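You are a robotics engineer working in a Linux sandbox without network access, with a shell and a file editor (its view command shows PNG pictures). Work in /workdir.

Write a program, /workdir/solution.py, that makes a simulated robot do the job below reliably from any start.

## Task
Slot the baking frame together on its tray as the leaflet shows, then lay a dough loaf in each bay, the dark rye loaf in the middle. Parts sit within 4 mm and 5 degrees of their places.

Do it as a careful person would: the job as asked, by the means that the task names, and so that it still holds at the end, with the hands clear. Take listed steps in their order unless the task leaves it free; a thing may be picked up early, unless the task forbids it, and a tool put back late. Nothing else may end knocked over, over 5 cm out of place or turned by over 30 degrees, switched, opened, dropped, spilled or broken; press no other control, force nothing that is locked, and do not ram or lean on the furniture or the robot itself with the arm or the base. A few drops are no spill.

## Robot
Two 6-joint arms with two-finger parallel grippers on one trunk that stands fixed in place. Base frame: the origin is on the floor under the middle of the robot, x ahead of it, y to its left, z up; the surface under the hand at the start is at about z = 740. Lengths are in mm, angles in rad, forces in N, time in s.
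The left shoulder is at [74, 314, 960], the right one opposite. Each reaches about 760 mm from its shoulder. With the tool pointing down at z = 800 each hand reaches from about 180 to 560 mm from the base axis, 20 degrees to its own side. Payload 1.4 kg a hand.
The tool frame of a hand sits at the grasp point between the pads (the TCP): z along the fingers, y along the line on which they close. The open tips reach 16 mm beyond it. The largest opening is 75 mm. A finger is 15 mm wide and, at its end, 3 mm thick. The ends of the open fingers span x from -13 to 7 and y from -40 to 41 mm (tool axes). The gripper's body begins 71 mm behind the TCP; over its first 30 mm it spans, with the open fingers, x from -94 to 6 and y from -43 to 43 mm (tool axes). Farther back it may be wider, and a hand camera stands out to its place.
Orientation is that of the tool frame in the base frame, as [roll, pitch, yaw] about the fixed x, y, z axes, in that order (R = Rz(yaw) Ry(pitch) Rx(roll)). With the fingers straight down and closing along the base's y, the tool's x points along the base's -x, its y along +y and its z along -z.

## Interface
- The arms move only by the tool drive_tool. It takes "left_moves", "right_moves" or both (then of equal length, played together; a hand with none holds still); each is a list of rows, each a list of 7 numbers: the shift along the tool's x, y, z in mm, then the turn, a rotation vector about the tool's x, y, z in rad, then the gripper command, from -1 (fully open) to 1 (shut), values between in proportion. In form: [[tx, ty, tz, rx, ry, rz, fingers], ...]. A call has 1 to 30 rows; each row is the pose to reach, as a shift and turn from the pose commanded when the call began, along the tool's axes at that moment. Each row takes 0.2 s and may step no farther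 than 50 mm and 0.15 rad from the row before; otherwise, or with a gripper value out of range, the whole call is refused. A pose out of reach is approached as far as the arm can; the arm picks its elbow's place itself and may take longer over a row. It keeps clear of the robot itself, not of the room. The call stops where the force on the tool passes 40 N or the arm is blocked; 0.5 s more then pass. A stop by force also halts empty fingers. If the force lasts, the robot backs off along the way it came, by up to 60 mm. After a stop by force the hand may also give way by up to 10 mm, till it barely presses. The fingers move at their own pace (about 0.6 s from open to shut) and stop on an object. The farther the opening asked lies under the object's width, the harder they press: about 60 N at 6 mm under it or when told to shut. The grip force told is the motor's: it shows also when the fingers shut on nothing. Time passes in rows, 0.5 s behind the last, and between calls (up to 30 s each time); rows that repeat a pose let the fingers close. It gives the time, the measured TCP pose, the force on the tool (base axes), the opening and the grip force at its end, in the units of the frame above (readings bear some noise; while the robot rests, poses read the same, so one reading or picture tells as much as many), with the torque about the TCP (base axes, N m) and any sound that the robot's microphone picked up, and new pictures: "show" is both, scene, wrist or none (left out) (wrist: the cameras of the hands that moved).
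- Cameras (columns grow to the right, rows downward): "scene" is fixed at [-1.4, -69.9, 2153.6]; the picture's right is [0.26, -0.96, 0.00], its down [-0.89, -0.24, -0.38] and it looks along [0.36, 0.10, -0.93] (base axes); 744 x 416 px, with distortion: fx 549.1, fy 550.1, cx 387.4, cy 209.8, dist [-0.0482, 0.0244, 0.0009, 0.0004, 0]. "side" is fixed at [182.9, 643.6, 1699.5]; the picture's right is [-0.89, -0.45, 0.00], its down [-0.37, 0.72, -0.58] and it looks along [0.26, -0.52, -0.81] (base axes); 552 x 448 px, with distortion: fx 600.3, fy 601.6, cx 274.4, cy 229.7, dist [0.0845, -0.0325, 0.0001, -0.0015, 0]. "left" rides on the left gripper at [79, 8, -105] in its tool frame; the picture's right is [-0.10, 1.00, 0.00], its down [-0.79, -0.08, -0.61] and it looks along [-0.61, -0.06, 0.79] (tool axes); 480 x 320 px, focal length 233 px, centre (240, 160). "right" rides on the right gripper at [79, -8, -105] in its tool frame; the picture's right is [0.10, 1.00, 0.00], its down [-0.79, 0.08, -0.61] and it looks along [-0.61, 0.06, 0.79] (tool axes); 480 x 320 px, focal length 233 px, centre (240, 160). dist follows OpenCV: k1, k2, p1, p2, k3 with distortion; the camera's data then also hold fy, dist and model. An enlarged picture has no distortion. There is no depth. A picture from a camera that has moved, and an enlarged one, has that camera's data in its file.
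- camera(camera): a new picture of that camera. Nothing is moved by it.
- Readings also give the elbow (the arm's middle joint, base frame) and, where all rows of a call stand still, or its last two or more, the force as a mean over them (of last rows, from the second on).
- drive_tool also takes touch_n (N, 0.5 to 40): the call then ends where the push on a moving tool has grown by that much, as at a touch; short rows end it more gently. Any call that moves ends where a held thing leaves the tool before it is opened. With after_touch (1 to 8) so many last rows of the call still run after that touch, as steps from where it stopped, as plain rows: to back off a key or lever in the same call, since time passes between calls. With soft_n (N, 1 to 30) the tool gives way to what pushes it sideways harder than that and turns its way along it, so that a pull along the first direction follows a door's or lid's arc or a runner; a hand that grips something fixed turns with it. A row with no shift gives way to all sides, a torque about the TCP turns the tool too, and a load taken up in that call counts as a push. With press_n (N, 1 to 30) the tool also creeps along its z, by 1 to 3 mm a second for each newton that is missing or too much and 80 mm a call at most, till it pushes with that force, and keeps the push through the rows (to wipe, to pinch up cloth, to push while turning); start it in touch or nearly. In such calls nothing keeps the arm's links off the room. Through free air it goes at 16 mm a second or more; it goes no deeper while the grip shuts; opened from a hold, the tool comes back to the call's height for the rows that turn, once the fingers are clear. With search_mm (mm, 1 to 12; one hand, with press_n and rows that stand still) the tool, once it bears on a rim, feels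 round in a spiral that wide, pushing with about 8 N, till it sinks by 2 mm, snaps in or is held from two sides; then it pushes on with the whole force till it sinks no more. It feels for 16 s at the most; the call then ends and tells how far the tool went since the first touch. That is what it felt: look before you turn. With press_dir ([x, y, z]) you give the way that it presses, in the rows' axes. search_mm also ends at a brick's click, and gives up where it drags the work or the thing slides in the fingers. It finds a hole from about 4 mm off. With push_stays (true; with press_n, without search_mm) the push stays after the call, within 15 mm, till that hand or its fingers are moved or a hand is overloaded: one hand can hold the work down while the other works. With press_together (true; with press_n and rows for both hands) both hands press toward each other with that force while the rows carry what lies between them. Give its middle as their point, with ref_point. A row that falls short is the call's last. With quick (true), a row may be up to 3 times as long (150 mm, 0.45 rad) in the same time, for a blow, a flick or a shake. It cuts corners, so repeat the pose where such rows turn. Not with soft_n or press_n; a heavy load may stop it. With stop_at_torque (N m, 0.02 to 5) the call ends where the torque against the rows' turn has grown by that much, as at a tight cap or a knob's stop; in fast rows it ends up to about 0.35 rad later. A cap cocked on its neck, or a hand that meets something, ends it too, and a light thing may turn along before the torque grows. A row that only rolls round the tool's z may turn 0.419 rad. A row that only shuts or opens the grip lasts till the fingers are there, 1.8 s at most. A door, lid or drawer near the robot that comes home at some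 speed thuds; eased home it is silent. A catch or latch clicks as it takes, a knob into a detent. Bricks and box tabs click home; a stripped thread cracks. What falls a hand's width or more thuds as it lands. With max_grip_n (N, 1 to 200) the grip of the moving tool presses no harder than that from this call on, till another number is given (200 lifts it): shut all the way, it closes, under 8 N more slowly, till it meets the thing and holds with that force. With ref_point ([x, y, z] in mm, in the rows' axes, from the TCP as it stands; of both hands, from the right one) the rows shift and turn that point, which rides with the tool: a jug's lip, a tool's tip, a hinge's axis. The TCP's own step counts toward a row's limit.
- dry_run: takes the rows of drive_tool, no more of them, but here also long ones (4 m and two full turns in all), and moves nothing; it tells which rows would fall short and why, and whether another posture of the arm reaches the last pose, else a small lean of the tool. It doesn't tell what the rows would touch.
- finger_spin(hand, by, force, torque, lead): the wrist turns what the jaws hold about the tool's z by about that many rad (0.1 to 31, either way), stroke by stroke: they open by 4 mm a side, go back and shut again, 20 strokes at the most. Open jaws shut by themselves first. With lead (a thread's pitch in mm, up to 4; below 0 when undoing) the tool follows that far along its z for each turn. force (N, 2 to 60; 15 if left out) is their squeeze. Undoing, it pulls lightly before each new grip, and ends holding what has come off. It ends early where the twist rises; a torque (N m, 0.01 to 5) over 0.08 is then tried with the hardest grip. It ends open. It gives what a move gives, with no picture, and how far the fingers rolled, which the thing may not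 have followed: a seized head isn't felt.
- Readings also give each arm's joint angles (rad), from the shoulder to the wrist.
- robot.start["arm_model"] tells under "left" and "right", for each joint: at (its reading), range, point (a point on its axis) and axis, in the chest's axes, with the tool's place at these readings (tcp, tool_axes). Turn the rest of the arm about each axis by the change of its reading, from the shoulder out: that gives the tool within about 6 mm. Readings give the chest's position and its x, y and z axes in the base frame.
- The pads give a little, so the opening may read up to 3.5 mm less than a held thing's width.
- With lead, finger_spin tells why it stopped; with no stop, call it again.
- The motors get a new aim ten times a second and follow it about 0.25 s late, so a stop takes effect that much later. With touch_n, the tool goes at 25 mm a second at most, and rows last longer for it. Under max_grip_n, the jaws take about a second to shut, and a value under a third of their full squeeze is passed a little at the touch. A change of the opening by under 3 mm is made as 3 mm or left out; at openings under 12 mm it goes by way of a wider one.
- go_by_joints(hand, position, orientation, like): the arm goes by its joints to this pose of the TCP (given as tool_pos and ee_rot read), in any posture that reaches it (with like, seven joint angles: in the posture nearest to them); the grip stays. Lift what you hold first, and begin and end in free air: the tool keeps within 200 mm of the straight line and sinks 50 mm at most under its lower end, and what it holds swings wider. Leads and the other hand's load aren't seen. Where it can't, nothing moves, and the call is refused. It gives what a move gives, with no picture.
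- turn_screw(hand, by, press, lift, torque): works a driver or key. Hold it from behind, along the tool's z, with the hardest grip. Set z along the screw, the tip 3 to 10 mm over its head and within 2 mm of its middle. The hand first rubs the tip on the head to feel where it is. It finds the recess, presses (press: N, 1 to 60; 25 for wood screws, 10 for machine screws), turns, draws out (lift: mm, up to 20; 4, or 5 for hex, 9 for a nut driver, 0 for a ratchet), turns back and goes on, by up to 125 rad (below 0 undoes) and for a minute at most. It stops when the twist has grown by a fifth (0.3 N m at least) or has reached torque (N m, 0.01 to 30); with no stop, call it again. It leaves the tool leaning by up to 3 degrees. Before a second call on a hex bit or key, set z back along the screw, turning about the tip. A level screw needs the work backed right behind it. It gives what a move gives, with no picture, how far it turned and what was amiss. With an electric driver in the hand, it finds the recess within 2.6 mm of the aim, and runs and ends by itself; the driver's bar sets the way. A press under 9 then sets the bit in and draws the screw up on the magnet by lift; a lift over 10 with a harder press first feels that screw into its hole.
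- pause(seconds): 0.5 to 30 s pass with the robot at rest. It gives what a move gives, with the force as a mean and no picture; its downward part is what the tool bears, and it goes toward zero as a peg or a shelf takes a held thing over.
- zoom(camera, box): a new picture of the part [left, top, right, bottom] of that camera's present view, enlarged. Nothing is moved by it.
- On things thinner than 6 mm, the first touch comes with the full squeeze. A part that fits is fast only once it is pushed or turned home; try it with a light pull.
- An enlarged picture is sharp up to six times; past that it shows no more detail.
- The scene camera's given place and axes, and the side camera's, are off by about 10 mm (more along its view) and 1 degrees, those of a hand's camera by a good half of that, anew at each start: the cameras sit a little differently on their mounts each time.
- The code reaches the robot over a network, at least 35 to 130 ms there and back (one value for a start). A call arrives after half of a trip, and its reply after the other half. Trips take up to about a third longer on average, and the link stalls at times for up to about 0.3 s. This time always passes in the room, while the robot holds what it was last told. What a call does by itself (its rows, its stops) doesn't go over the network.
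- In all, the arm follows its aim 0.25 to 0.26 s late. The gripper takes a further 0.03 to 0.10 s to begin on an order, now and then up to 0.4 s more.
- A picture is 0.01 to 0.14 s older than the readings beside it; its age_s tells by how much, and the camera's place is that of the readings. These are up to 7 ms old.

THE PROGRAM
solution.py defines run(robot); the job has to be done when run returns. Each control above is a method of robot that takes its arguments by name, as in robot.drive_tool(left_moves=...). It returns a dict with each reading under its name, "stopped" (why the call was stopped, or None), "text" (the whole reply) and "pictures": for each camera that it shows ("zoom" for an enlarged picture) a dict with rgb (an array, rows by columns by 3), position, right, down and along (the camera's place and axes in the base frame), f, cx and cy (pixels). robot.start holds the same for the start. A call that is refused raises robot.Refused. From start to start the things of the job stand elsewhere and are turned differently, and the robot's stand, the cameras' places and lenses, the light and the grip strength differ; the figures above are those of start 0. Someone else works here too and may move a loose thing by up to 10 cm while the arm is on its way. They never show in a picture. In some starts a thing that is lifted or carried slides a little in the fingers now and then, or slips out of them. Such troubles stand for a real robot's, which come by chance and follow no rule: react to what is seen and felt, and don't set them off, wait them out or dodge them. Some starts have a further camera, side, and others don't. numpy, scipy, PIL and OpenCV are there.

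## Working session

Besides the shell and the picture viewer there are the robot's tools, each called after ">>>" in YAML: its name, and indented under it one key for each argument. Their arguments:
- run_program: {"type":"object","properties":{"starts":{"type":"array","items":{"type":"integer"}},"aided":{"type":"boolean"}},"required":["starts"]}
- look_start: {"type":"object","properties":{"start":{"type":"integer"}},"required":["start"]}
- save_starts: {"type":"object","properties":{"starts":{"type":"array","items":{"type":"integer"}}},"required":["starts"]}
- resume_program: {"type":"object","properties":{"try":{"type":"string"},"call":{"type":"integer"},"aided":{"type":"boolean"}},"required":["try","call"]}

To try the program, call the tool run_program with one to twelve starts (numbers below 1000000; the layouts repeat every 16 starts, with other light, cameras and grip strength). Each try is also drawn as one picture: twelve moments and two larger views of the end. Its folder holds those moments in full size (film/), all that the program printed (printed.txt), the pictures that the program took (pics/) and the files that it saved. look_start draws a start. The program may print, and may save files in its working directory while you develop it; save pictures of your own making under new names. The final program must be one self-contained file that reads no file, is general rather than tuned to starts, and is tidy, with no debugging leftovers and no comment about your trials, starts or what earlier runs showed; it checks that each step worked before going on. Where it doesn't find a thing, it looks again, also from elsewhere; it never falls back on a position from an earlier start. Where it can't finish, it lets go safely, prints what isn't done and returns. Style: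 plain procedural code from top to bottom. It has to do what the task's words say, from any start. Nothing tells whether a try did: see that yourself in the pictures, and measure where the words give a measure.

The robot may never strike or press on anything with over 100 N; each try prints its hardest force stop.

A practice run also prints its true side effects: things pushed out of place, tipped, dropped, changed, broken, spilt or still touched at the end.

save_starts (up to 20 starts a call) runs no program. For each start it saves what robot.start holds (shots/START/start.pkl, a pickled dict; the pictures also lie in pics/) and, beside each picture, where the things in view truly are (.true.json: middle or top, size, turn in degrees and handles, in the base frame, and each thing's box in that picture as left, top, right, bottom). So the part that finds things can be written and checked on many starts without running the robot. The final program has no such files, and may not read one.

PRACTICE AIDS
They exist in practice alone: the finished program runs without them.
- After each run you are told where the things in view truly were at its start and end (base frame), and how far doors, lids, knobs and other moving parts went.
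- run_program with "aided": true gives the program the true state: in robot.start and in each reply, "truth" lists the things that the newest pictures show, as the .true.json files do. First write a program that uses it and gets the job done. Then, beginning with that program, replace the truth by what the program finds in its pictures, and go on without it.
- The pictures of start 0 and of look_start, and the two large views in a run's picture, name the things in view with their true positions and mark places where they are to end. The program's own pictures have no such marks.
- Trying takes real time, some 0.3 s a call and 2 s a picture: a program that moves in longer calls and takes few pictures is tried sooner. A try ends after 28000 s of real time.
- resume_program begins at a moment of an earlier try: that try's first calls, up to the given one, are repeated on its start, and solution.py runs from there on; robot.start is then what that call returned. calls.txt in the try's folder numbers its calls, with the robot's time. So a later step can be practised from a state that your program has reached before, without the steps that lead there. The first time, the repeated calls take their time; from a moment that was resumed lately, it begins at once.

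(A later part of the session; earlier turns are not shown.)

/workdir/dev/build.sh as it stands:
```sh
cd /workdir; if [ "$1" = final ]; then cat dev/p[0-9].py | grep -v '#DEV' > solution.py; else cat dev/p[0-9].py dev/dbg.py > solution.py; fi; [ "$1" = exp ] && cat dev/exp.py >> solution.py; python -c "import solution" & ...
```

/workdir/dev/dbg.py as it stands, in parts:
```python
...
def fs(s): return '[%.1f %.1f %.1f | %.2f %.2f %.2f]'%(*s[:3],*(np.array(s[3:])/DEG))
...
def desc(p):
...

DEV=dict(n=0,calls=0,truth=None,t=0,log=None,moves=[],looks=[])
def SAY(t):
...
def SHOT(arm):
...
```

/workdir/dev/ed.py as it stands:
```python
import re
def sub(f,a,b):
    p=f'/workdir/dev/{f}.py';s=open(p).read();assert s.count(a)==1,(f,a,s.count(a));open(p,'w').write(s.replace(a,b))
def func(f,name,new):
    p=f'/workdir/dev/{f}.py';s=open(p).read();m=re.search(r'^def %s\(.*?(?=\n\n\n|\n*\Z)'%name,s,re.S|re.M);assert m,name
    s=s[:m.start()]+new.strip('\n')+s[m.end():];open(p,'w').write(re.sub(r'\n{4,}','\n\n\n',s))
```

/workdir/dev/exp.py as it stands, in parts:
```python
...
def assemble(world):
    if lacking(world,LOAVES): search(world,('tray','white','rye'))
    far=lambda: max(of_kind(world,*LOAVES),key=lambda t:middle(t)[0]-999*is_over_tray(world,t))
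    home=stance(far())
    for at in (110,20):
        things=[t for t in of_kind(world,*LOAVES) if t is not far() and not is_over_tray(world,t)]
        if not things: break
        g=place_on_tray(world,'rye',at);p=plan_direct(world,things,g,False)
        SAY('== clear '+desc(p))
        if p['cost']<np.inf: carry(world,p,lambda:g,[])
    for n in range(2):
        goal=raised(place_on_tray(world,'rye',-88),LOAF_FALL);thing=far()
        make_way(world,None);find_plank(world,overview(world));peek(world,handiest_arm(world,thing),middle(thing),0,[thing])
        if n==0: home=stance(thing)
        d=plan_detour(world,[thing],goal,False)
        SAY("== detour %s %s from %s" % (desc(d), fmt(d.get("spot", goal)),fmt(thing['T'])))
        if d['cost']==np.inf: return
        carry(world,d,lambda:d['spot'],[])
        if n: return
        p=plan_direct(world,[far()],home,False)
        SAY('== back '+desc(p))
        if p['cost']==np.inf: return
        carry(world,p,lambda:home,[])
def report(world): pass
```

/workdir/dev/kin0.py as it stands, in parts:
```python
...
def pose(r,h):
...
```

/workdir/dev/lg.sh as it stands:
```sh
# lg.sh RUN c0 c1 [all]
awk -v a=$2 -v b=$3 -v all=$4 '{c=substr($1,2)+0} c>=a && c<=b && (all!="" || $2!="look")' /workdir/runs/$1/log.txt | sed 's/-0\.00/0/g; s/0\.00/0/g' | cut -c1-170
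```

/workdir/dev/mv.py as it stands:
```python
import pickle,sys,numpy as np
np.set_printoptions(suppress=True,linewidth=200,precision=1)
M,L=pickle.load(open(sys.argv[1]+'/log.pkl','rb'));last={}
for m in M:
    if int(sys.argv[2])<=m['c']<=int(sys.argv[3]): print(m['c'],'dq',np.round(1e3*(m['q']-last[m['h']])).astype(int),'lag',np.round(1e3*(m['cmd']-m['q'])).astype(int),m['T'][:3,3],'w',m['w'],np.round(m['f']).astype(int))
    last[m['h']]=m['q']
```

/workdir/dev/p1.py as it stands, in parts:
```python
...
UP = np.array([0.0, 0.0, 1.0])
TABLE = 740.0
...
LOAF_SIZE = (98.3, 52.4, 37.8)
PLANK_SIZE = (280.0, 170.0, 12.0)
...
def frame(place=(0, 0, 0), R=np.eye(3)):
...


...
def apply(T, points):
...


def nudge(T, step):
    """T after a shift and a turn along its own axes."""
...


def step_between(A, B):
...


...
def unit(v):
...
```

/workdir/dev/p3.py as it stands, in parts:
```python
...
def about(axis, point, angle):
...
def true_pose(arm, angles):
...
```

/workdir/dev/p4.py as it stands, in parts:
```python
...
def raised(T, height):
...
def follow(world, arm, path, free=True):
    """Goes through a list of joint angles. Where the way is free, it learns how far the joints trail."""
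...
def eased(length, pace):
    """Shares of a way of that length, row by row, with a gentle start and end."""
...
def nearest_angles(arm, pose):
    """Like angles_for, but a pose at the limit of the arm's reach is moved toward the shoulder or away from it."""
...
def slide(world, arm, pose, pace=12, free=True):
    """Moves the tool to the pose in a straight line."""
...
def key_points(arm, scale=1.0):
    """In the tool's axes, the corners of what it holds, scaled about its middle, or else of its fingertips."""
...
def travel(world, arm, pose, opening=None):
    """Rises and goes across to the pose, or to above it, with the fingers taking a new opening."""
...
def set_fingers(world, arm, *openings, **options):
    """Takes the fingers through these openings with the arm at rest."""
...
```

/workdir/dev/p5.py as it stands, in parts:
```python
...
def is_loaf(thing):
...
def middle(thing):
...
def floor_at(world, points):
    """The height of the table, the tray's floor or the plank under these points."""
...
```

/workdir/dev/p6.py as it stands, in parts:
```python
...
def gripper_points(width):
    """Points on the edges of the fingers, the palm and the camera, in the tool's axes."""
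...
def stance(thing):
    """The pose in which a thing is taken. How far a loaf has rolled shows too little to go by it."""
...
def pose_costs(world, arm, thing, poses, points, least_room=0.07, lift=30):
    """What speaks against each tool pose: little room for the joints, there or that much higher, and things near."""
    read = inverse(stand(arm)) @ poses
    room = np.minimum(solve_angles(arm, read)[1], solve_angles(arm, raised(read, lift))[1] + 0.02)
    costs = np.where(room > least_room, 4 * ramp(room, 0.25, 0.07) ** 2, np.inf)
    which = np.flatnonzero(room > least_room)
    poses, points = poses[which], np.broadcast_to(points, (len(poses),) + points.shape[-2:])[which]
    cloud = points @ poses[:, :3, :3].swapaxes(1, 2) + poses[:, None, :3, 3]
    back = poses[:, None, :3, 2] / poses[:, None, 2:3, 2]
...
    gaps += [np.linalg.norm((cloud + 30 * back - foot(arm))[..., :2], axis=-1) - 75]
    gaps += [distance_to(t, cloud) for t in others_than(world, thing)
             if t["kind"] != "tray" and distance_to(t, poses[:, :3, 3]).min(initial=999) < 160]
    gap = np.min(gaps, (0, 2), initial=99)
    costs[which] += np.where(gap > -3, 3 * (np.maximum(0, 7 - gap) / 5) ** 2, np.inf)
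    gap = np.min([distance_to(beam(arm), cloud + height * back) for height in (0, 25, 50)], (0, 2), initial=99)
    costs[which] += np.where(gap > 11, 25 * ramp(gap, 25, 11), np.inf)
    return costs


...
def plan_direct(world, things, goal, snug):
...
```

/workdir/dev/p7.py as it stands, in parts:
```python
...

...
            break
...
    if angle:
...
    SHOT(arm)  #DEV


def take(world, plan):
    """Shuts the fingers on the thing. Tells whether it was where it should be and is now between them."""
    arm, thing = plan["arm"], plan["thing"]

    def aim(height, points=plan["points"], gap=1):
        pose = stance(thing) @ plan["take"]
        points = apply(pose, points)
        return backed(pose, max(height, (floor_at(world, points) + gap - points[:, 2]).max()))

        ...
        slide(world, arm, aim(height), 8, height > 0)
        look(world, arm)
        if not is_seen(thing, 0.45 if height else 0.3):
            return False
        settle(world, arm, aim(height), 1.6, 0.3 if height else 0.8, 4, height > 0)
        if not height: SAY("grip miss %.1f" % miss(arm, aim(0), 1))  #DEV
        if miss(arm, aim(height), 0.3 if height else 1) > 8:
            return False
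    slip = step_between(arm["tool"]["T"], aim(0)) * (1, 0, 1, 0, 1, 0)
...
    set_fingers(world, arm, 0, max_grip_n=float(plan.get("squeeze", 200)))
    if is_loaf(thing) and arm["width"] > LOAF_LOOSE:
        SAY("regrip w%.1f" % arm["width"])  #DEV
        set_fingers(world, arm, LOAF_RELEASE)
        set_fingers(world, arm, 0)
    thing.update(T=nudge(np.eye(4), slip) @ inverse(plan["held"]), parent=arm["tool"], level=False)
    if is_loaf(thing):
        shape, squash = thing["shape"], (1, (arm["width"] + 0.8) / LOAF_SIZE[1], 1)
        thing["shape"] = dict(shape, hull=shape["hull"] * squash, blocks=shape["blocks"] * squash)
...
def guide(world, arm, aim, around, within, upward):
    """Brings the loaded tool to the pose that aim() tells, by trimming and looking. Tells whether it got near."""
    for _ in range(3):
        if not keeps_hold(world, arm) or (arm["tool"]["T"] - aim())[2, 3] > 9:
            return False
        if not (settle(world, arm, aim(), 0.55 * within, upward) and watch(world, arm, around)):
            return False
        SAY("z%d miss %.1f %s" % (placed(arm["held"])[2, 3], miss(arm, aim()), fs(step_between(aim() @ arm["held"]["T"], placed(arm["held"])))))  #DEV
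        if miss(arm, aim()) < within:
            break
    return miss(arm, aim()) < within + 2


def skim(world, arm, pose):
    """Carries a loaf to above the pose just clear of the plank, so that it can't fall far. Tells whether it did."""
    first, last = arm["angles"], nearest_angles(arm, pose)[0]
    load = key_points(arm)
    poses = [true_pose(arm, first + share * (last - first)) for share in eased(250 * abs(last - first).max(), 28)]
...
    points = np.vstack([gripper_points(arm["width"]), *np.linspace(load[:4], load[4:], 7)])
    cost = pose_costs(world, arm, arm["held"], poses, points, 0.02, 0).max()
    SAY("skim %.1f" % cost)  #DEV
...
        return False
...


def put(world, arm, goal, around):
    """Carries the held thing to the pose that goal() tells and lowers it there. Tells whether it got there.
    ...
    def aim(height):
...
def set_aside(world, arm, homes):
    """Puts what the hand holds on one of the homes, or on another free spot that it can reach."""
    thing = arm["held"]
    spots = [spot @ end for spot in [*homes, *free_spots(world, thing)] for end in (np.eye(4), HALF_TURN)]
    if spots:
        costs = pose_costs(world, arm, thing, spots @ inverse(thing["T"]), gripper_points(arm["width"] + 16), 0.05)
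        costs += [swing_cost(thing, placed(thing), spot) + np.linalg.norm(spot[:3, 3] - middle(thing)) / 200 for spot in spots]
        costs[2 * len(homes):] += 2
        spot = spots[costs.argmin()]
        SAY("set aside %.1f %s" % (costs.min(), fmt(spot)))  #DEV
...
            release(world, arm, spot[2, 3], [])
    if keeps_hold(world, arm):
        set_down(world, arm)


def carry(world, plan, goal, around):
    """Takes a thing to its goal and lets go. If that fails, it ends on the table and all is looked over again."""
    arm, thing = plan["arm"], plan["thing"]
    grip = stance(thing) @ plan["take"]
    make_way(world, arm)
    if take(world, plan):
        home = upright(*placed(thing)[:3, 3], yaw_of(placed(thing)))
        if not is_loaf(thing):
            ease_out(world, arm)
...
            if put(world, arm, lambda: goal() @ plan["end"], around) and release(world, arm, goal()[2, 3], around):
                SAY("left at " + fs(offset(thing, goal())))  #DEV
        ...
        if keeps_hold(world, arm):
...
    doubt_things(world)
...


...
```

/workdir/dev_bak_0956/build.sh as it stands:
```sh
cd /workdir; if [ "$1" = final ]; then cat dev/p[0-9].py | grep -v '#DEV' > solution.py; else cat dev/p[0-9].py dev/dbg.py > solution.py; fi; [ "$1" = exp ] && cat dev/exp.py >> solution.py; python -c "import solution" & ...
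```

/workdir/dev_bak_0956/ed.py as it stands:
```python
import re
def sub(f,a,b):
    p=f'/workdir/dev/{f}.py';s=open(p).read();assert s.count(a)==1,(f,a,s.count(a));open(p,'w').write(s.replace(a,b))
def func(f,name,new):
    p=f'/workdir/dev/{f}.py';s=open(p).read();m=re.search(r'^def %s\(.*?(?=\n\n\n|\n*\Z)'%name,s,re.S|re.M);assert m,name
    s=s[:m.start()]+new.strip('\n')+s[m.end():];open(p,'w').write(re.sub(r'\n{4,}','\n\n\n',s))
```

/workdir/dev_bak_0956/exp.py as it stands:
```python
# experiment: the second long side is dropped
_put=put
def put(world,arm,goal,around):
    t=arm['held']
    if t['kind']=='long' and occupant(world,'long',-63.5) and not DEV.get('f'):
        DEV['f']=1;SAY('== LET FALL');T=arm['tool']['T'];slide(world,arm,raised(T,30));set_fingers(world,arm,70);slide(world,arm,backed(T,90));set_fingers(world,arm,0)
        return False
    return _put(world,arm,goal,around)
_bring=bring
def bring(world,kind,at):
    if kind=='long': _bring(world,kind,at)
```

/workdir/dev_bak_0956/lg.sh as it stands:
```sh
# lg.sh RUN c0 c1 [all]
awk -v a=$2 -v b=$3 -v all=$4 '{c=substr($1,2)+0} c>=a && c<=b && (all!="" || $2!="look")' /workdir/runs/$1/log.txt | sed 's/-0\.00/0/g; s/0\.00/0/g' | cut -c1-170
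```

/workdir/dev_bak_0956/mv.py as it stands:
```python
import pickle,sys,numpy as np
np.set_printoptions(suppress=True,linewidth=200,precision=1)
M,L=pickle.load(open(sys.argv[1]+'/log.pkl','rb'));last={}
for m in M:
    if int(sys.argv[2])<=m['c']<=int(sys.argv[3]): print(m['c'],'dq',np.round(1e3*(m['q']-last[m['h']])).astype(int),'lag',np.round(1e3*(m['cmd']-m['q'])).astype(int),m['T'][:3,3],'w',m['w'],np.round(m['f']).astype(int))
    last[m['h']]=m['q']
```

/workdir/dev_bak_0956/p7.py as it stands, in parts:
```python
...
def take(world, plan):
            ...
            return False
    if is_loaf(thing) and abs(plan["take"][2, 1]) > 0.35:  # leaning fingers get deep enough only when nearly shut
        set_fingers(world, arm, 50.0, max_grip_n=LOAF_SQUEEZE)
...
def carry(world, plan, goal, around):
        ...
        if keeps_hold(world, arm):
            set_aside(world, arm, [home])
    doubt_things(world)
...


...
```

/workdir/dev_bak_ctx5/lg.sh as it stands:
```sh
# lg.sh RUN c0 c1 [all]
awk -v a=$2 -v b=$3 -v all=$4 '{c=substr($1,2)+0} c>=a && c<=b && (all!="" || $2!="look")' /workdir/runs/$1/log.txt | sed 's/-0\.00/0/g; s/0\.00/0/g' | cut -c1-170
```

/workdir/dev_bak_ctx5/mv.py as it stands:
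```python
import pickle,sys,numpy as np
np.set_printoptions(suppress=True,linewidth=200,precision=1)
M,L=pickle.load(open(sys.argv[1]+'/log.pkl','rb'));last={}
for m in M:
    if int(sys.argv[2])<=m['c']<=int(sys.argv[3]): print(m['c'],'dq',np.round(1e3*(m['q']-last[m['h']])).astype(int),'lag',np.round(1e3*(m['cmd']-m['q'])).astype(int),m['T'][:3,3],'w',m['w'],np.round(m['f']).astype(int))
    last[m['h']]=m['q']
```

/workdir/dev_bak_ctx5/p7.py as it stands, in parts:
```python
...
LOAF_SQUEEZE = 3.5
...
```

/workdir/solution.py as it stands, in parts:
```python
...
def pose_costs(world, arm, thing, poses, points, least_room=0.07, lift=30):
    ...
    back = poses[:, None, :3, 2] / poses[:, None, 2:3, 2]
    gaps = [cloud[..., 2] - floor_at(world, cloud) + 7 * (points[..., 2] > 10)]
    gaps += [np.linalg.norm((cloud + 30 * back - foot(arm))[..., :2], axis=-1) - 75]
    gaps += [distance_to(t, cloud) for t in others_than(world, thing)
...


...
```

```bash
cd /workdir && python - <<'EOF'
exec(open('dev/ed.py').read())
sub('p7','def take(world, plan):','''def tuck(world, arm, pose, floor):
    """Gets the lower of two leaning fingers under a loaf's belly: nearly shut, off the plank's edge, down to the floor."""
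    across = pose[:3, 1] * np.sign(pose[2, 1])
    opening = np.linalg.norm(across * LOAF_SIZE[[1, 1, 2]]) + 2.5
    for angle in np.arange(0, 0.125, 0.01):
        swung = about(unit(np.cross(across, UP)), apply(pose, -250 * UP), angle) @ pose
        points = apply(swung, gripper_points(opening + 4))
        height = points[:, 2].min() - floor
        if (points[:, 2] - height + 1 > floor_at(world, points)).all():
            break
    set_fingers(world, arm, opening, max_grip_n=LOAF_SQUEEZE)
    if angle:
        slide(world, arm, raised(swung, (pose - swung)[2, 3]), 4, free=False)
    slide(world, arm, raised(swung, -height - 8), 3, free=False)
    SAY("tucked %.2f tip %.1f " % (angle, apply(arm["tool"]["T"], gripper_points(opening))[:, 2].min() - floor) + fs(step_between(raised(swung, -height), arm["tool"]["T"])))  #DEV
    SHOT(arm)  #DEV


def take(world, plan):''')
s=open('dev/p7.py').read()
a=s.index('    if is_loaf(thing) and abs(plan["take"][2, 1]) > 0.35:'); b=s.index('    set_fingers(world, arm, 0, max_grip_n=float(plan.get')
s=s[:a]+'''    slip = step_between(arm["tool"]["T"], aim(0)) * (1, 0, 1, 0, 1, 0)
    if is_loaf(thing) and abs(plan["take"][2, 1]) > 0.25:
        tuck(world, arm, aim(0), floor_at(world, middle(thing)))
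'''+s[b:]
a=s.rindex('    slip = step_between(arm["tool"]["T"], aim(0)) * (1, 0, 1, 0, 1, 0)\n')
s=s[:a]+s[a:].split('\n',1)[1]
open('dev/p7.py','w').write(s)
func('p7','skim','''def skim(world, arm, pose):
    """Carries a loaf to above the pose just clear of the plank, so that it can't fall far. Tells whether it did."""
    first, last = arm["angles"], nearest_angles(arm, pose)[0]
    load = key_points(arm)
    poses = [true_pose(arm, first + share * (last - first)) for share in eased(250 * abs(last - first).max(), 28)]
    poses = np.array([raised(T, TABLE + PLANK_SIZE[2] + 22 - apply(T, load)[:, 2].min()) for T in poses])
    points = np.vstack([gripper_points(arm["width"]), *np.linspace(load[:4], load[4:], 7)])
    cost = pose_costs(world, arm, arm["held"], poses, points, 0.02, 0).max()
    SAY("skim %.1f" % cost)  #DEV
    if cost > 5 or not slide(world, arm, poses[0], 10, free=False):
        return False
    short = max(0, (poses[0] - arm["tool"]["T"])[2, 3])
    SAY("short %.0f" % short)  #DEV
    path = [raised(T, height) for T, height in zip(poses, np.linspace(short, 0, len(poses)))]
    return follow(world, arm, [nearest_angles(arm, T)[0] for T in path], free=False)
''')
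sub('p7','''        for _ in range(3):
            if put(''','''        for _ in range(3 if around else 1):
            if put(''')
sub('p7','set_aside(world, arm, [home])','set_aside(world, arm, [home if around else goal()])')
sub('p7','''        if put(world, arm, lambda: spot, []):
''','''        if costs.min() == np.inf:
            travel(world, arm, frame(spot[:3, 3] - middle(thing)) @ arm["tool"]["T"])
        elif put(world, arm, lambda: spot, []):
''')
sub('p6','''    gaps = [cloud[..., 2] - floor_at(world, cloud) + 7 * (points[..., 2] > 10)]
''','''    heights = cloud[..., 2] - floor_at(world, cloud) + 7 * (points[..., 2] > 10)
    gaps = [np.maximum(heights, np.where(is_loaf(thing) & (points[..., 2] > 0), -2, -np.inf))]
''')
EOF
grep -n "LOAF_SIZE =\|def about" -A2 dev/p1.py; grep -n "LOAF_SIZE" dev/p1.py | head -3; sed -n '/^def take/,/^def ease/p' dev/p7.py | tail -24
```

```text
20:LOAF_SIZE = (98.3, 52.4, 37.8)
21-PLANK_SIZE = (280.0, 170.0, 12.0)
22-THICK, HEIGHT = 12.0, 55.0
20:LOAF_SIZE = (98.3, 52.4, 37.8)
172:    length, width, height = LOAF_SIZE
175:    return dict(hull=hull, blocks=core[None], colour=colour, size=np.array(LOAF_SIZE), trust=0.35, rough=1.3)
        if not is_seen(thing, 0.45 if height else 0.3):
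            return False
        settle(world, arm, aim(height), 1.6, 0.3 if height else 0.8, 4, height > 0)
        if not height: SAY("grip miss %.1f" % miss(arm, aim(0), 1))  #DEV
        if miss(arm, aim(height), 0.3 if height else 1) > 8:
            return False
    slip = step_between(arm["tool"]["T"], aim(0)) * (1, 0, 1, 0, 1, 0)
    if is_loaf(thing) and abs(plan["take"][2, 1]) > 0.25:
        tuck(world, arm, aim(0), floor_at(world, middle(thing)))
    set_fingers(world, arm, 0, max_grip_n=float(plan.get("squeeze", 200)))
    if is_loaf(thing) and arm["width"] > LOAF_LOOSE:
        SAY("regrip w%.1f" % arm["width"])  #DEV
        set_fingers(world, arm, LOAF_RELEASE)
        set_fingers(world, arm, 0)
    thing.update(T=nudge(np.eye(4), slip) @ inverse(plan["held"]), parent=arm["tool"], level=False)
    if is_loaf(thing):
        shape, squash = thing["shape"], (1, (arm["width"] + 0.8) / LOAF_SIZE[1], 1)
        thing["shape"] = dict(shape, hull=shape["hull"] * squash, blocks=shape["blocks"] * squash)
    arm["held"] = thing
    DEV["held"] = inverse(plan["held"])  #DEV
    return keeps_hold(world, arm)


def ease_out(world, arm):
```

```bash
cd /workdir && python - <<'EOF'
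exec(open('dev/ed.py').read())
sub('p7','def tuck(world, arm, pose, floor):','def tuck(world, arm, loaf, pose):')
sub('p7','''    across = pose[:3, 1] * np.sign(pose[2, 1])
    opening = np.linalg.norm(across * LOAF_SIZE[[1, 1, 2]]) + 2.5
''','''    across, floor = pose[:3, 1] * np.sign(pose[2, 1]), floor_at(world, middle(loaf))
    opening = np.linalg.norm(across * np.take(LOAF_SIZE, (1, 1, 2))) + 2.5
''')
sub('p7','''        slide(world, arm, raised(swung, (pose - swung)[2, 3]), 4, free=False)
''','''        slide(world, arm, raised(swung, (pose - swung)[2, 3]), 4, free=False)
        loaf["T"] = frame((swung - pose)[:3, 3] * (1, 1, 0)) @ loaf["T"]
''')
sub('p7','''    slip = step_between(arm["tool"]["T"], aim(0)) * (1, 0, 1, 0, 1, 0)
''','')
sub('p7','tuck(world, arm, aim(0), floor_at(world, middle(thing)))','tuck(world, arm, thing, aim(0))')
sub('p7','''    thing.update(T=nudge(np.eye(4), slip)''','''    slip = step_between(arm["tool"]["T"], stance(thing) @ plan["take"]) * (1, 0, 1, 0, 1, 0)
    thing.update(T=nudge(np.eye(4), slip)''')
s=open('dev/exp.py').read()
s=s.replace("for n in range(2):","for n in range(4):").replace('''        if n: return
        p=plan_direct(world,[far()],home,False)
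        SAY('== back '+desc(p))
        if p['cost']==np.inf: return
        carry(world,p,lambda:home,[])
''','''        if middle(far())[0]<600: return
''')
open('dev/exp.py','w').write(s)
EOF
cat > dev/le.sh <<'EOF'
for d in /workdir/runs/$1_start*; do echo "#### ${d##*start}"; grep -v "  look\|^c[0-9] found\|^c1[0-9] found\| shot " $d/log.txt | sed 's/ tilt [-0-9.]* [-0-9.]*//g; s/stopped in //; s/(right hand).*//; s/(left hand).*//; s/^c\([0-9]*\) ==/== \1/; s/^c[0-9]* //; s/ yaw / y/g; s/\(\.[0-9]\)[0-9]/\1/g; s/grip miss/gm/' | tr '\n' ';' | sed 's/;==/\n==/g' | grep "${2:-.}" | cut -c1-${3:-300}; done
EOF
sh dev/build.sh exp
```

```text
2369 solution.py
```

>>> run_program:
  starts: [178,172,194,108,188,204]
  aided: true

```text
start 178: the program ran to its end; ended at 235 s after 132 calls; force stops 0; side effects: none; picture: runs/038_start178/film.png
truly, at the start (base frame, mm): frame baking tray middle [434.0, 6.0, 748.0], turned -87.0 degrees; long frame side middle [586.0, -40.0, 767.0], turned -96.0 degrees; long frame side middle [665.0, -44.0, 767.0], turned -77.0 degrees; frame cross board middle [525.0, 231.0, 767.0], turned -11.0 degrees; frame cross board middle [493.0, 283.0, 767.0], turned 6.0 degrees; frame cross board middle [489.0, 346.0, 767.0], turned -7.0 degrees; frame cross board middle [490.0, 427.0, 767.0], turned -22.0 degrees; rye dough loaf middle [411.0, -290.0, 771.0], turned 58.0 degrees; white dough loaf middle [530.0, -312.0, 771.0], turned -92.0 degrees; white dough loaf middle [712.0, -313.0, 759.0], turned 133.0 degrees; floured loaf board middle [530.0, -312.0, 746.0], turned -87.0 degrees
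truly, at the end (base frame, mm): frame baking tray middle [434.0, 6.0, 748.0], turned -87.0 degrees; long frame side middle [586.0, -40.0, 767.0], turned -96.0 degrees; long frame side middle [665.0, -44.0, 767.0], turned -77.0 degrees; frame cross board middle [525.0, 231.0, 767.0], turned -11.0 degrees; frame cross board middle [493.0, 283.0, 767.0], turned 6.0 degrees; frame cross board middle [489.0, 346.0, 767.0], turned -7.0 degrees; frame cross board middle [490.0, 427.0, 767.0], turned -22.0 degrees; rye dough loaf middle [426.0, 115.0, 763.0], turned 2.0 degrees; white dough loaf middle [431.0, 27.0, 763.0], turned -177.0 degrees; white dough loaf middle [519.0, -318.0, 771.0], turned 159.0 degrees
calls 132 real 265

start 172: the program ran to its end; ended at 409 s after 226 calls; force stops 0; side effects: none; picture: runs/038_start172/film.png
truly, at the start (base frame, mm): frame baking tray middle [478.0, -84.0, 748.0], turned -97.0 degrees; long frame side middle [646.0, -115.0, 767.0], turned -95.0 degrees; long frame side middle [690.0, -92.0, 767.0], turned -90.0 degrees; frame cross board middle [544.0, 129.0, 767.0], turned -2.0 degrees; frame cross board middle [565.0, 177.0, 767.0], turned 2.0 degrees; frame cross board middle [604.0, 248.0, 767.0], turned -5.0 degrees; frame cross board middle [513.0, 339.0, 767.0], turned 25.0 degrees; rye dough loaf middle [392.0, -478.0, 765.0], turned -80.0 degrees; white dough loaf middle [456.0, -342.0, 771.0], turned -77.0 degrees; white dough loaf middle [694.0, -362.0, 767.0], turned -107.0 degrees; floured loaf board middle [541.0, -398.0, 746.0], turned -84.0 degrees
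truly, at the end (base frame, mm): frame baking tray middle [478.0, -84.0, 748.0], turned -97.0 degrees; long frame side middle [646.0, -115.0, 767.0], turned -95.0 degrees; long frame side middle [690.0, -92.0, 767.0], turned -90.0 degrees; frame cross board middle [544.0, 129.0, 767.0], turned -2.0 degrees; frame cross board middle [565.0, 177.0, 767.0], turned 2.0 degrees; frame cross board middle [604.0, 248.0, 767.0], turned -5.0 degrees; frame cross board middle [513.0, 339.0, 767.0], turned 25.0 degrees; rye dough loaf middle [482.0, -56.0, 763.0], turned -6.0 degrees; white dough loaf middle [491.0, 27.0, 763.0], turned -3.0 degrees; white dough loaf middle [559.0, -395.0, 771.0], turned -66.0 degrees; floured loaf board middle [542.0, -398.0, 746.0], turned -84.0 degrees
calls 226 real 432

start 194: the program ran to its end; ended at 248 s after 132 calls; force stops 0; side effects: none; picture: runs/038_start194/film.png
truly, at the start (base frame, mm): frame baking tray middle [434.0, 6.0, 748.0], turned -87.0 degrees; long frame side middle [586.0, -40.0, 767.0], turned -96.0 degrees; long frame side middle [665.0, -44.0, 767.0], turned -77.0 degrees; frame cross board middle [525.0, 231.0, 767.0], turned -11.0 degrees; frame cross board middle [493.0, 283.0, 767.0], turned 6.0 degrees; frame cross board middle [489.0, 346.0, 767.0], turned -7.0 degrees; frame cross board middle [490.0, 427.0, 767.0], turned -22.0 degrees; rye dough loaf middle [411.0, -290.0, 771.0], turned 58.0 degrees; white dough loaf middle [530.0, -312.0, 771.0], turned -92.0 degrees; white dough loaf middle [712.0, -313.0, 759.0], turned 133.0 degrees; floured loaf board middle [530.0, -312.0, 746.0], turned -87.0 degrees
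truly, at the end (base frame, mm): frame baking tray middle [434.0, 6.0, 748.0], turned -87.0 degrees; long frame side middle [586.0, -40.0, 767.0], turned -96.0 degrees; long frame side middle [665.0, -44.0, 767.0], turned -77.0 degrees; frame cross board middle [525.0, 231.0, 767.0], turned -11.0 degrees; frame cross board middle [493.0, 283.0, 767.0], turned 6.0 degrees; frame cross board middle [489.0, 346.0, 767.0], turned -7.0 degrees; frame cross board middle [490.0, 427.0, 767.0], turned -22.0 degrees; rye dough loaf middle [427.0, 113.0, 763.0], turned 0.0 degrees; white dough loaf middle [433.0, 27.0, 763.0], turned -178.0 degrees; white dough loaf middle [509.0, -320.0, 771.0], turned 135.0 degrees
calls 132 real 277

start 108: the program ran to its end; ended at 408 s after 224 calls; force stops 0; side effects: none; picture: runs/038_start108/film.png
truly, at the start (base frame, mm): frame baking tray middle [478.0, -84.0, 748.0], turned -97.0 degrees; long frame side middle [646.0, -115.0, 767.0], turned -95.0 degrees; long frame side middle [690.0, -92.0, 767.0], turned -90.0 degrees; frame cross board middle [544.0, 129.0, 767.0], turned -2.0 degrees; frame cross board middle [565.0, 178.0, 767.0], turned 2.0 degrees; frame cross board middle [604.0, 248.0, 767.0], turned -5.0 degrees; frame cross board middle [513.0, 339.0, 767.0], turned 25.0 degrees; rye dough loaf middle [392.0, -478.0, 765.0], turned -80.0 degrees; white dough loaf middle [456.0, -341.0, 771.0], turned -77.0 degrees; white dough loaf middle [694.0, -362.0, 767.0], turned -107.0 degrees; floured loaf board middle [541.0, -398.0, 746.0], turned -84.0 degrees
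truly, at the end (base frame, mm): frame baking tray middle [478.0, -84.0, 748.0], turned -97.0 degrees; long frame side middle [646.0, -115.0, 767.0], turned -95.0 degrees; long frame side middle [690.0, -92.0, 767.0], turned -90.0 degrees; frame cross board middle [544.0, 129.0, 767.0], turned -2.0 degrees; frame cross board middle [565.0, 178.0, 767.0], turned 2.0 degrees; frame cross board middle [604.0, 248.0, 767.0], turned -5.0 degrees; frame cross board middle [513.0, 339.0, 767.0], turned 25.0 degrees; rye dough loaf middle [484.0, -58.0, 763.0], turned -6.0 degrees; white dough loaf middle [490.0, 23.0, 763.0], turned -3.0 degrees; white dough loaf middle [555.0, -382.0, 771.0], turned -93.0 degrees
calls 224 real 420

start 188: the program ran to its end; ended at 341 s after 180 calls; force stops 0; side effects: none; picture: runs/038_start188/film.png
truly, at the start (base frame, mm): frame baking tray middle [478.0, -84.0, 748.0], turned -97.0 degrees; long frame side middle [646.0, -115.0, 767.0], turned -95.0 degrees; long frame side middle [690.0, -92.0, 767.0], turned -90.0 degrees; frame cross board middle [544.0, 129.0, 767.0], turned -2.0 degrees; frame cross board middle [565.0, 177.0, 767.0], turned 2.0 degrees; frame cross board middle [604.0, 248.0, 767.0], turned -5.0 degrees; frame cross board middle [513.0, 339.0, 767.0], turned 25.0 degrees; rye dough loaf middle [392.0, -478.0, 765.0], turned -80.0 degrees; white dough loaf middle [456.0, -342.0, 771.0], turned -77.0 degrees; white dough loaf middle [694.0, -362.0, 767.0], turned -107.0 degrees; floured loaf board middle [541.0, -398.0, 746.0], turned -84.0 degrees
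truly, at the end (base frame, mm): frame baking tray middle [478.0, -84.0, 748.0], turned -97.0 degrees; long frame side middle [646.0, -115.0, 767.0], turned -95.0 degrees; long frame side middle [690.0, -92.0, 767.0], turned -90.0 degrees; frame cross board middle [544.0, 129.0, 767.0], turned -2.0 degrees; frame cross board middle [565.0, 177.0, 767.0], turned 2.0 degrees; frame cross board middle [604.0, 248.0, 767.0], turned -5.0 degrees; frame cross board middle [513.0, 339.0, 767.0], turned 25.0 degrees; rye dough loaf middle [480.0, -62.0, 763.0], turned -6.0 degrees; white dough loaf middle [487.0, 22.0, 763.0], turned -4.0 degrees; white dough loaf middle [762.0, -407.0, 759.0], turned -92.0 degrees
calls 180 real 367

start 204: the program ran to its end; ended at 518 s after 283 calls; force stops 0; side effects: none; picture: runs/038_start204/film.png
truly, at the start (base frame, mm): frame baking tray middle [478.0, -84.0, 748.0], turned -97.0 degrees; long frame side middle [646.0, -115.0, 767.0], turned -95.0 degrees; long frame side middle [690.0, -92.0, 767.0], turned -90.0 degrees; frame cross board middle [544.0, 129.0, 767.0], turned -2.0 degrees; frame cross board middle [565.0, 178.0, 767.0], turned 2.0 degrees; frame cross board middle [604.0, 248.0, 767.0], turned -5.0 degrees; frame cross board middle [513.0, 339.0, 767.0], turned 25.0 degrees; rye dough loaf middle [392.0, -478.0, 765.0], turned -80.0 degrees; white dough loaf middle [456.0, -341.0, 771.0], turned -77.0 degrees; white dough loaf middle [694.0, -362.0, 767.0], turned -107.0 degrees; floured loaf board middle [541.0, -398.0, 746.0], turned -84.0 degrees
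truly, at the end (base frame, mm): frame baking tray middle [478.0, -84.0, 748.0], turned -97.0 degrees; long frame side middle [646.0, -115.0, 767.0], turned -95.0 degrees; long frame side middle [690.0, -92.0, 767.0], turned -90.0 degrees; frame cross board middle [544.0, 129.0, 767.0], turned -2.0 degrees; frame cross board middle [565.0, 178.0, 767.0], turned 2.0 degrees; frame cross board middle [604.0, 248.0, 767.0], turned -5.0 degrees; frame cross board middle [513.0, 339.0, 767.0], turned 25.0 degrees; rye dough loaf middle [480.0, -58.0, 763.0], turned -10.0 degrees; white dough loaf middle [489.0, 25.0, 763.0], turned -5.0 degrees; white dough loaf middle [520.0, -384.0, 771.0], turned -43.0 degrees; floured loaf board middle [541.0, -398.0, 746.0], turned -84.0 degrees
calls 283 real 539
```

```bash
cd /workdir; sh dev/le.sh 038 "detour\|DROP" 330
```

```text
#### 108
== 99 detour R19(u1 t-0 l30) (570.0 -380.0 752.0) y90.0 from (707.8 -361.2 743.8) y75.2;gm 1.4;tucked 0.0 tip 5.9 [1.1 8.7 -0.6 | -1.8 0.3 0.1];skim 0.0;STOPPED row 6 ;DROPPED width 4.8;SEARCH;found white 1.1 0.8 (735.4 -364.6 745.8) y80.2;examined white 180/195 (741.3 -367.2 735.4) y80.4;hover -4.9
== 144 detour R23(u2 t8 l-36) (570.0 -380.0 752.0) y45.0 from (741.9 -367.2 735.1) y81.0;gm 1.5;tucked 0.0 tip -0.4 [1.9 -0.1 1.5 | 0.5 -0.1 0.4];skim 0.0;STOPPED row 6 ;DROPPED width 15.0;SEARCH;found white 1.1 0.8 (747.8 -367.5 745.9) y80.8;examined white 175/188 (753.9 -370.1 735.4) y82.0;hover -4.7
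== 191 detour R26(u0 t-0 l36) (570.0 -380.0 752.0) y90.0 from (759.3 -370.5 736.9) y83.0;gm 1.1;tucked 0.0 tip -0.5 [1.1 0.9 2.6 | -0.6 0.4 -0.1];skim 2.5;short 0;in hand [1.9 -2.6 -1.4 | 0.0 -1.9 -0.0] w42.6;left at [-2.8 0.5 -4.9 | 11.5 -1.7 -1.0];
#### 172
== 95 detour R20(u1 t-0 l30) (540.0 -410.0 752.0) y112.5 from (675.9 -376.7 747.0) y72.7;gm 2.0;tucked 0.0 tip 4.8 [1.4 6.8 -0.4 | -1.2 0.1 0.1];skim 0.0;STOPPED row 7 ;DROPPED width 20.7;SEARCH;found white 1.0 0.8 (704.8 -380.3 745.4) y80.9;examined white 170/170 (706.1 -382.2 738.9) y80.4;hover -1.7
== 142 detour R19(u0 t-0 l-36) (540.0 -380.0 752.0) y22.5 from (706.3 -381.6 738.4) y80.8;gm 2.1;tucked 0.0 tip 0.6 [0.2 -1.0 1.3 | 0.5 0.0 -0.1];skim 0.2;STOPPED row 7 ;DROPPED width 27.2;SEARCH;found white 1.0 0.8 (713.2 -387.4 746.4) y79.0;examined white 171/171 (716.6 -384.0 738.5) y79.9;hover -1.8
== 190 detour R22(u0 t-0 l36) (540.0 -410.0 752.0) y112.5 from (716.4 -383.0 738.5) y80.6;gm 5.2;tucked 0.0 tip -2.2 [-3.1 -0.6 3.6 | -0.1 -0.6 0.2];skim 0.7;short 0;in hand [3.8 -3.3 -2.7 | 0.0 -0.7 -2.0] w42.8;left at [-0.1 -4.8 0.8 | 3.6 0.5 0.5];
#### 178
== 98 detour R19(u10 t39 l18) (510.0 -320.0 752.0) y157.5 from (699.9 -315.5 738.7) y134.4;gm 2.1;tucked 0.0 tip -0.0 [-2.1 2.2 3.1 | -0.7 -0.7 0.4];skim 4.0;short 0;in hand [-3.7 -1.6 -6.4 | 0.0 1.6 -3.3] w43.3;left at [0.4 -0.3 -0.6 | 0.7 1.8 2.5];
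#### 188
== 98 detour R19(u1 t-0 l30) (540.0 -380.0 752.0) y67.5 from (685.5 -350.5 743.9) y73.6;gm 1.8;tucked 0.0 tip 3.0 [1.2 6.3 1.1 | -1.7 0.2 0.1];skim 0.0;STOPPED row 8 ;DROPPED width 20.0;SEARCH;found white 1.0 0.8 (710.1 -347.7 745.8) y91.6;examined white 170/179 (713.0 -349.8 736.5) y90.1;hover -4.5
== 146 detour R23(u1 t-0 l-30) (540.0 -380.0 752.0) y67.5 from (713.7 -349.0 735.1) y89.9;SEARCH;lost white 0.0 2/84;found white 1.0 0.8 (753.3 -392.1 746.6) y91.2;examined white 157/170 (758.6 -394.2 735.8) y88.9;hover -5.2
== 179 detour X (460.7 -161.4 759.0) y174.2 from (758.9 -393.9 735.4) y88.7;
#### 194
== 97 detour R27(u7 t32 l30) (510.0 -350.0 752.0) y135.0 from (711.5 -345.5 738.2) y133.3;gm 2.0;tucked 0.0 tip 0.2 [-1.8 0.6 2.3 | -0.3 -0.3 0.2];skim 0.7;short 0;in hand [-4.3 -4.5 -6.9 | 0.0 0.9 -0.0] w40.9;left at [0.5 4.1 -1.0 | -5.6 -1.6 0.3];
#### 204
== 97 detour R19(u1 t-0 l30) (540.0 -380.0 752.0) y67.5 from (683.2 -356.9 745.6) y73.6;gm 2.0;tucked 0.0 tip 2.2 [1.0 5.3 1.7 | -1.4 0.1 0.3];skim 0.0;STOPPED row 6 ;DROPPED width 18.3;SEARCH;found white 1.0 0.8 (712.6 -366.3 747.3) y78.0;examined long 729/752 (637.9 -108.9 739.2) y85.7;examined white 199/201 (714.8 -361.0 737.
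== 155 detour R21(u0 t-0 l-36) (540.0 -380.0 752.0) y67.5 from (718.4 -362.1 738.1) y79.0;gm 1.2;tucked 0.0 tip -1.3 [0.5 0.0 2.9 | 0.4 -0.1 -0.1];skim 0.3;STOPPED row 10 ;DROPPED width 23.1;SEARCH;found white 1.0 0.8 (709.5 -369.4 746.0) y72.1;examined white 194/198 (711.5 -364.6 736.8) y73.6;hover -3.7
== 203 detour R22(u1 t-0 l30) (540.0 -380.0 752.0) y67.5 from (715.4 -366.3 738.4) y74.0;gm 5.2;tucked 0.0 tip -0.9 [-0.4 1.0 2.5 | -0.6 -0.0 0.0];skim 1.5;short 0;STOPPED row 13 ;DROPPED width 14.7;SEARCH;found white 1.2 0.8 (620.9 -377.2 747.6) y69.6;examined white 204/212 (620.0 -378.2 749.2) y70.7;hover -3.5
== 251 detour R4(u3 t-0 l12) (510.0 -380.0 752.0) y135.0 from (621.7 -379.4 749.6) y70.4;gm 2.1;skim 0.7;short 0;in hand [0.4 -0.8 -5.0 | 0.1 0.2 -5.6] w44.4;left at [-1.6 -3.9 0.6 | -4.6 0.1 1.3];
```

```bash
cd /workdir; grep -h "tucked" runs/038_start{108,172,188,204}/log.txt | cut -c1-30 | tr '\n' ';'; ls runs/038_start172/s*.jpg runs/038_start108/s*.jpg; python - <<'EOF'
import cv2,glob,numpy as np
rows=[]
for s in (172,108):
    ims=[cv2.imread(f)[:267,-400:] for f in sorted(glob.glob('/workdir/runs/038_start%d/s*.jpg'%s))]
    rows.append(np.hstack(ims[:3]))
cv2.imwrite('/tmp/a.png',np.vstack(rows))
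EOF
sh dev/lg.sh 038_start188 146 165 1 | cut -c1-140; python dev/mv.py runs/038_start188 147 160 | cut -c1-130
```

```text
c112 tucked 0.06 tip 5.9 [1.1 ;c158 tucked 0.00 tip -0.4 [1.9;c203 tucked 0.00 tip -0.5 [1.1;c110 tucked 0.06 tip 4.8 [1.4 ;c157 tucked 0.00 tip 0.6 [0.2 ;c205 tucked 0.00 tip -2.2 [-3.;c114 tucked 0.06 tip 3.0 [1.2 ;c112 tucked 0.07 tip 2.2 [1.0 ;c170 tucked 0.00 tip -1.3 [0.5;c218 tucked 0.00 tip -0.9 [-0.;runs/038_start108/s115.jpg
runs/038_start108/s161.jpg
runs/038_start108/s206.jpg
runs/038_start172/s113.jpg
runs/038_start172/s160.jpg
runs/038_start172/s208.jpg
c146   look 206/210 81/104 207/217 r d[-0.7 -1.5 -0.7 | -0.01 0.01 0.23] w:0.94
c146 == detour R23(u1 t-0 l-30) (540.0 -380.0 752.0) yaw 67.50 tilt 0.0 0.0 from (713.7 -349.0 735.1) yaw 89.96 tilt 2.3 6.3
c150   look 182/187 63/63 116/128 r d[1.4 3.2 -0.1 | -0.03 -0.16 -0.18] w:0.93
c152   look 57/111 r d[0.2 0.2 0.2 | 0 -0.01 -0.03]
c154 SEARCH
c160 lost white 0.05 2/84
c160 found white 1.08 0.81 (753.3 -392.1 746.6) yaw 91.26 tilt 3.2 4.2
147 dq [  45  146   73 -480   56 1583] lag [ -6  25   4 -13   9  14] [ 676.8 -353.8  863. ] w 58.8 [-4  1  2]
151 dq [-12 149 -49 -85  57  24] lag [ -9  22  -6 -27  17  12] [ 687.3 -351.   798.5] w 58.8 [-14   2   1]
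153 dq [  -9 -174  158   14    6   12] lag [ -9 -31   5   8  12   9] [ 665.8 -354.8  841.5] w 58.8 [12  1  0]
154 dq [  5 -30 -14  37   0  -2] lag [  2 -25 -29  23   2  -7] [ 663.9 -354.   858.2] w 58.8 [ 0  0 -3]
155 dq [ -851  -809   702   581  -129 -1185] lag [-10 -22 -20  22  -7 -10] [ 220.2 -522.2  952.4] w 58.8 [ 1  2 -4]
156 dq [-189    5  -57   96   -7  -29] lag [ -8   6 -24  17 -10 -13] [ 170.5 -538.2  965.6] w 58.8 [-1  2 -3]
```

View /tmp/a.png

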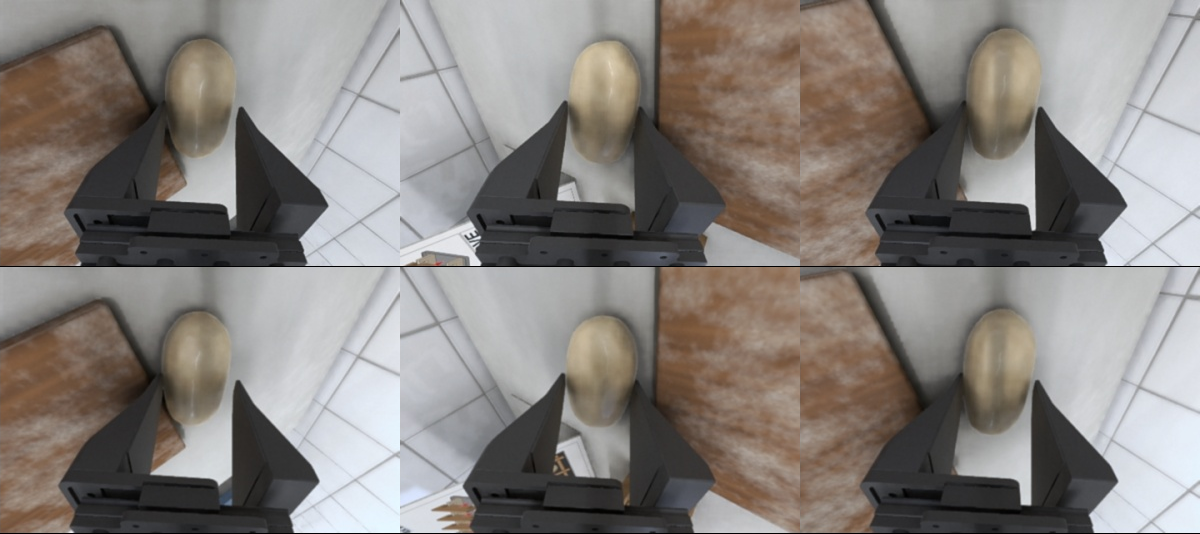

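```bash
cd /workdir; head -30 dev/a12.py; sed -n 1,181p dev/p3.py | grep -n "def solve_angles" -A32 | head -50
```

```text
exec(open('dev/lib.py').read())
def world_of(s,dx=0):
    st=pickle.load(open(f'shots/{s}/start.pkl','rb'));W=dict(arms=[make_arm(st,h) for h in HANDS],things=[tnode(t) for t in truth_of(s) if KIND[t['name']] in PARTS],planks=[tnode(t) for t in truth_of(s) if KIND[t['name']]=='plank'])
    W['planks'][0]['T']=W['planks'][0]['T']@upright(0,0,0,np.pi/2)
    W['ground']=Delaunay(surroundings(of_kind(W,'tray','long','cross')+W['planks'],20)[:,:2])
    for a in W['arms']: a['error'][0]=dx
    return W
if __name__=='__main__':
  for s in map(int,sys.argv[2:] or range(16)):
    W=world_of(s,float(sys.argv[1]));done=[];o='';t0=time.time()
    for k,at in PLACES:
        g=raised(place_on_tray(W,k,at),12*(k in LOAVES))
        C=[t for t in of_kind(W,k) if not any(t is d for d in done)]
        for _ in range(4):
            p=min((plan_move(W,t,t['T'],g,k in LOAVES) for t in C),key=lambda p:p['cost'])
            if p['cost']>18:
                d=plan_detour(W,C,g,k in LOAVES)
                if d['cost']+8<p['cost']:
                    o+=' [%s>%d,%d,%d]'%(desc(d),*d['spot'][:3,3]);d['thing']['T']=d['spot'];continue
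            break
        o+=' '+(desc(p) if p['cost']>7 else p['arm']['hand'][0])
        t=p.get('thing',C[0]);t['T']=place_on_tray(W,k,at);done.append(t)
        if len(done) in(2,6): o+=' |'
    print(s,o,'%.0fs'%(time.time()-t0),flush=True)
68:def solve_angles(arm, poses):
69-    """Joint angles for one or many tool poses, and the room left to a joint's limit or a stretched elbow."""
70-    T = inverse(arm["chest"]) @ poses
71-    base, shoulder, elbow, wrist, swivel, roll = arm["points"]
72-    centre = apply(inverse(arm["square_tool"]), (roll[0], roll[1], swivel[2]))
73-    W = T[..., :3, :3] @ centre + T[..., :3, 3] - base
74-    swing = np.arctan2(W[..., 1], W[..., 0])
75-    ahead = np.stack([np.cos(swing), np.sin(swing), 0 * swing], -1)
76-    aside = np.cross(UP, ahead)
77-    x, y, z = (T[..., :3, k] for k in range(3))
78-    pitch = np.arctan2(-np.sum(z * ahead, -1), -z[..., 2])
79-    sway = np.arcsin(np.clip(np.sum(z * aside, -1), -1, 1))
80-    spin = np.arctan2(-np.sum(x * aside, -1), np.sum(y * aside, -1))
81-    drop = wrist[2] - swivel[2]
82-    out = np.hypot(W[..., 0], W[..., 1]) + drop * np.sin(pitch) - (shoulder - base)[0]
83-    high = W[..., 2] + drop * np.cos(pitch) - (shoulder - base)[2]
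84-    upper, fore = np.linalg.norm(elbow - shoulder), np.linalg.norm(wrist - elbow)
85-    stretch = (out ** 2 + high ** 2 - upper ** 2 - fore ** 2) / (2 * upper * fore)
86-    bend = np.arccos(np.clip(stretch, -1, 1))
87-    lift = np.arctan2(out, high) - np.arctan2(fore * np.sin(bend), upper + fore * np.cos(bend))
88-    fold = bend - np.arctan2(*(wrist - elbow)[[0, 2]])
89-    angles = np.stack([swing, lift, fold, pitch - lift - fold, sway, spin], -1)
90-    room = np.minimum(angles - arm["limits"][:, 0], arm["limits"][:, 1] - angles).min(-1)
91-    return angles, np.minimum(room, 0.5 * (bend - 0.3) - np.maximum(stretch - 1, 0))
92-
93-
94-def read_angles(arm, reply):
95-    """The joint readings, refined by the finer reading of the tool's place."""
96-    angles = (np.array(reply[arm["hand"] + "_joint angles"])[JOINTS] - SQUARE) * arm["signs"]
97-    T, points, axes = links(arm, angles)
98-    J = np.cross(axes, T[:3, 3] - points).T
99-    return angles + J.T @ np.linalg.solve(J @ J.T + 150.0 ** 2 * np.eye(3), reply[arm["hand"] + "_tool_pos"] - T[:3, 3])
100-
```

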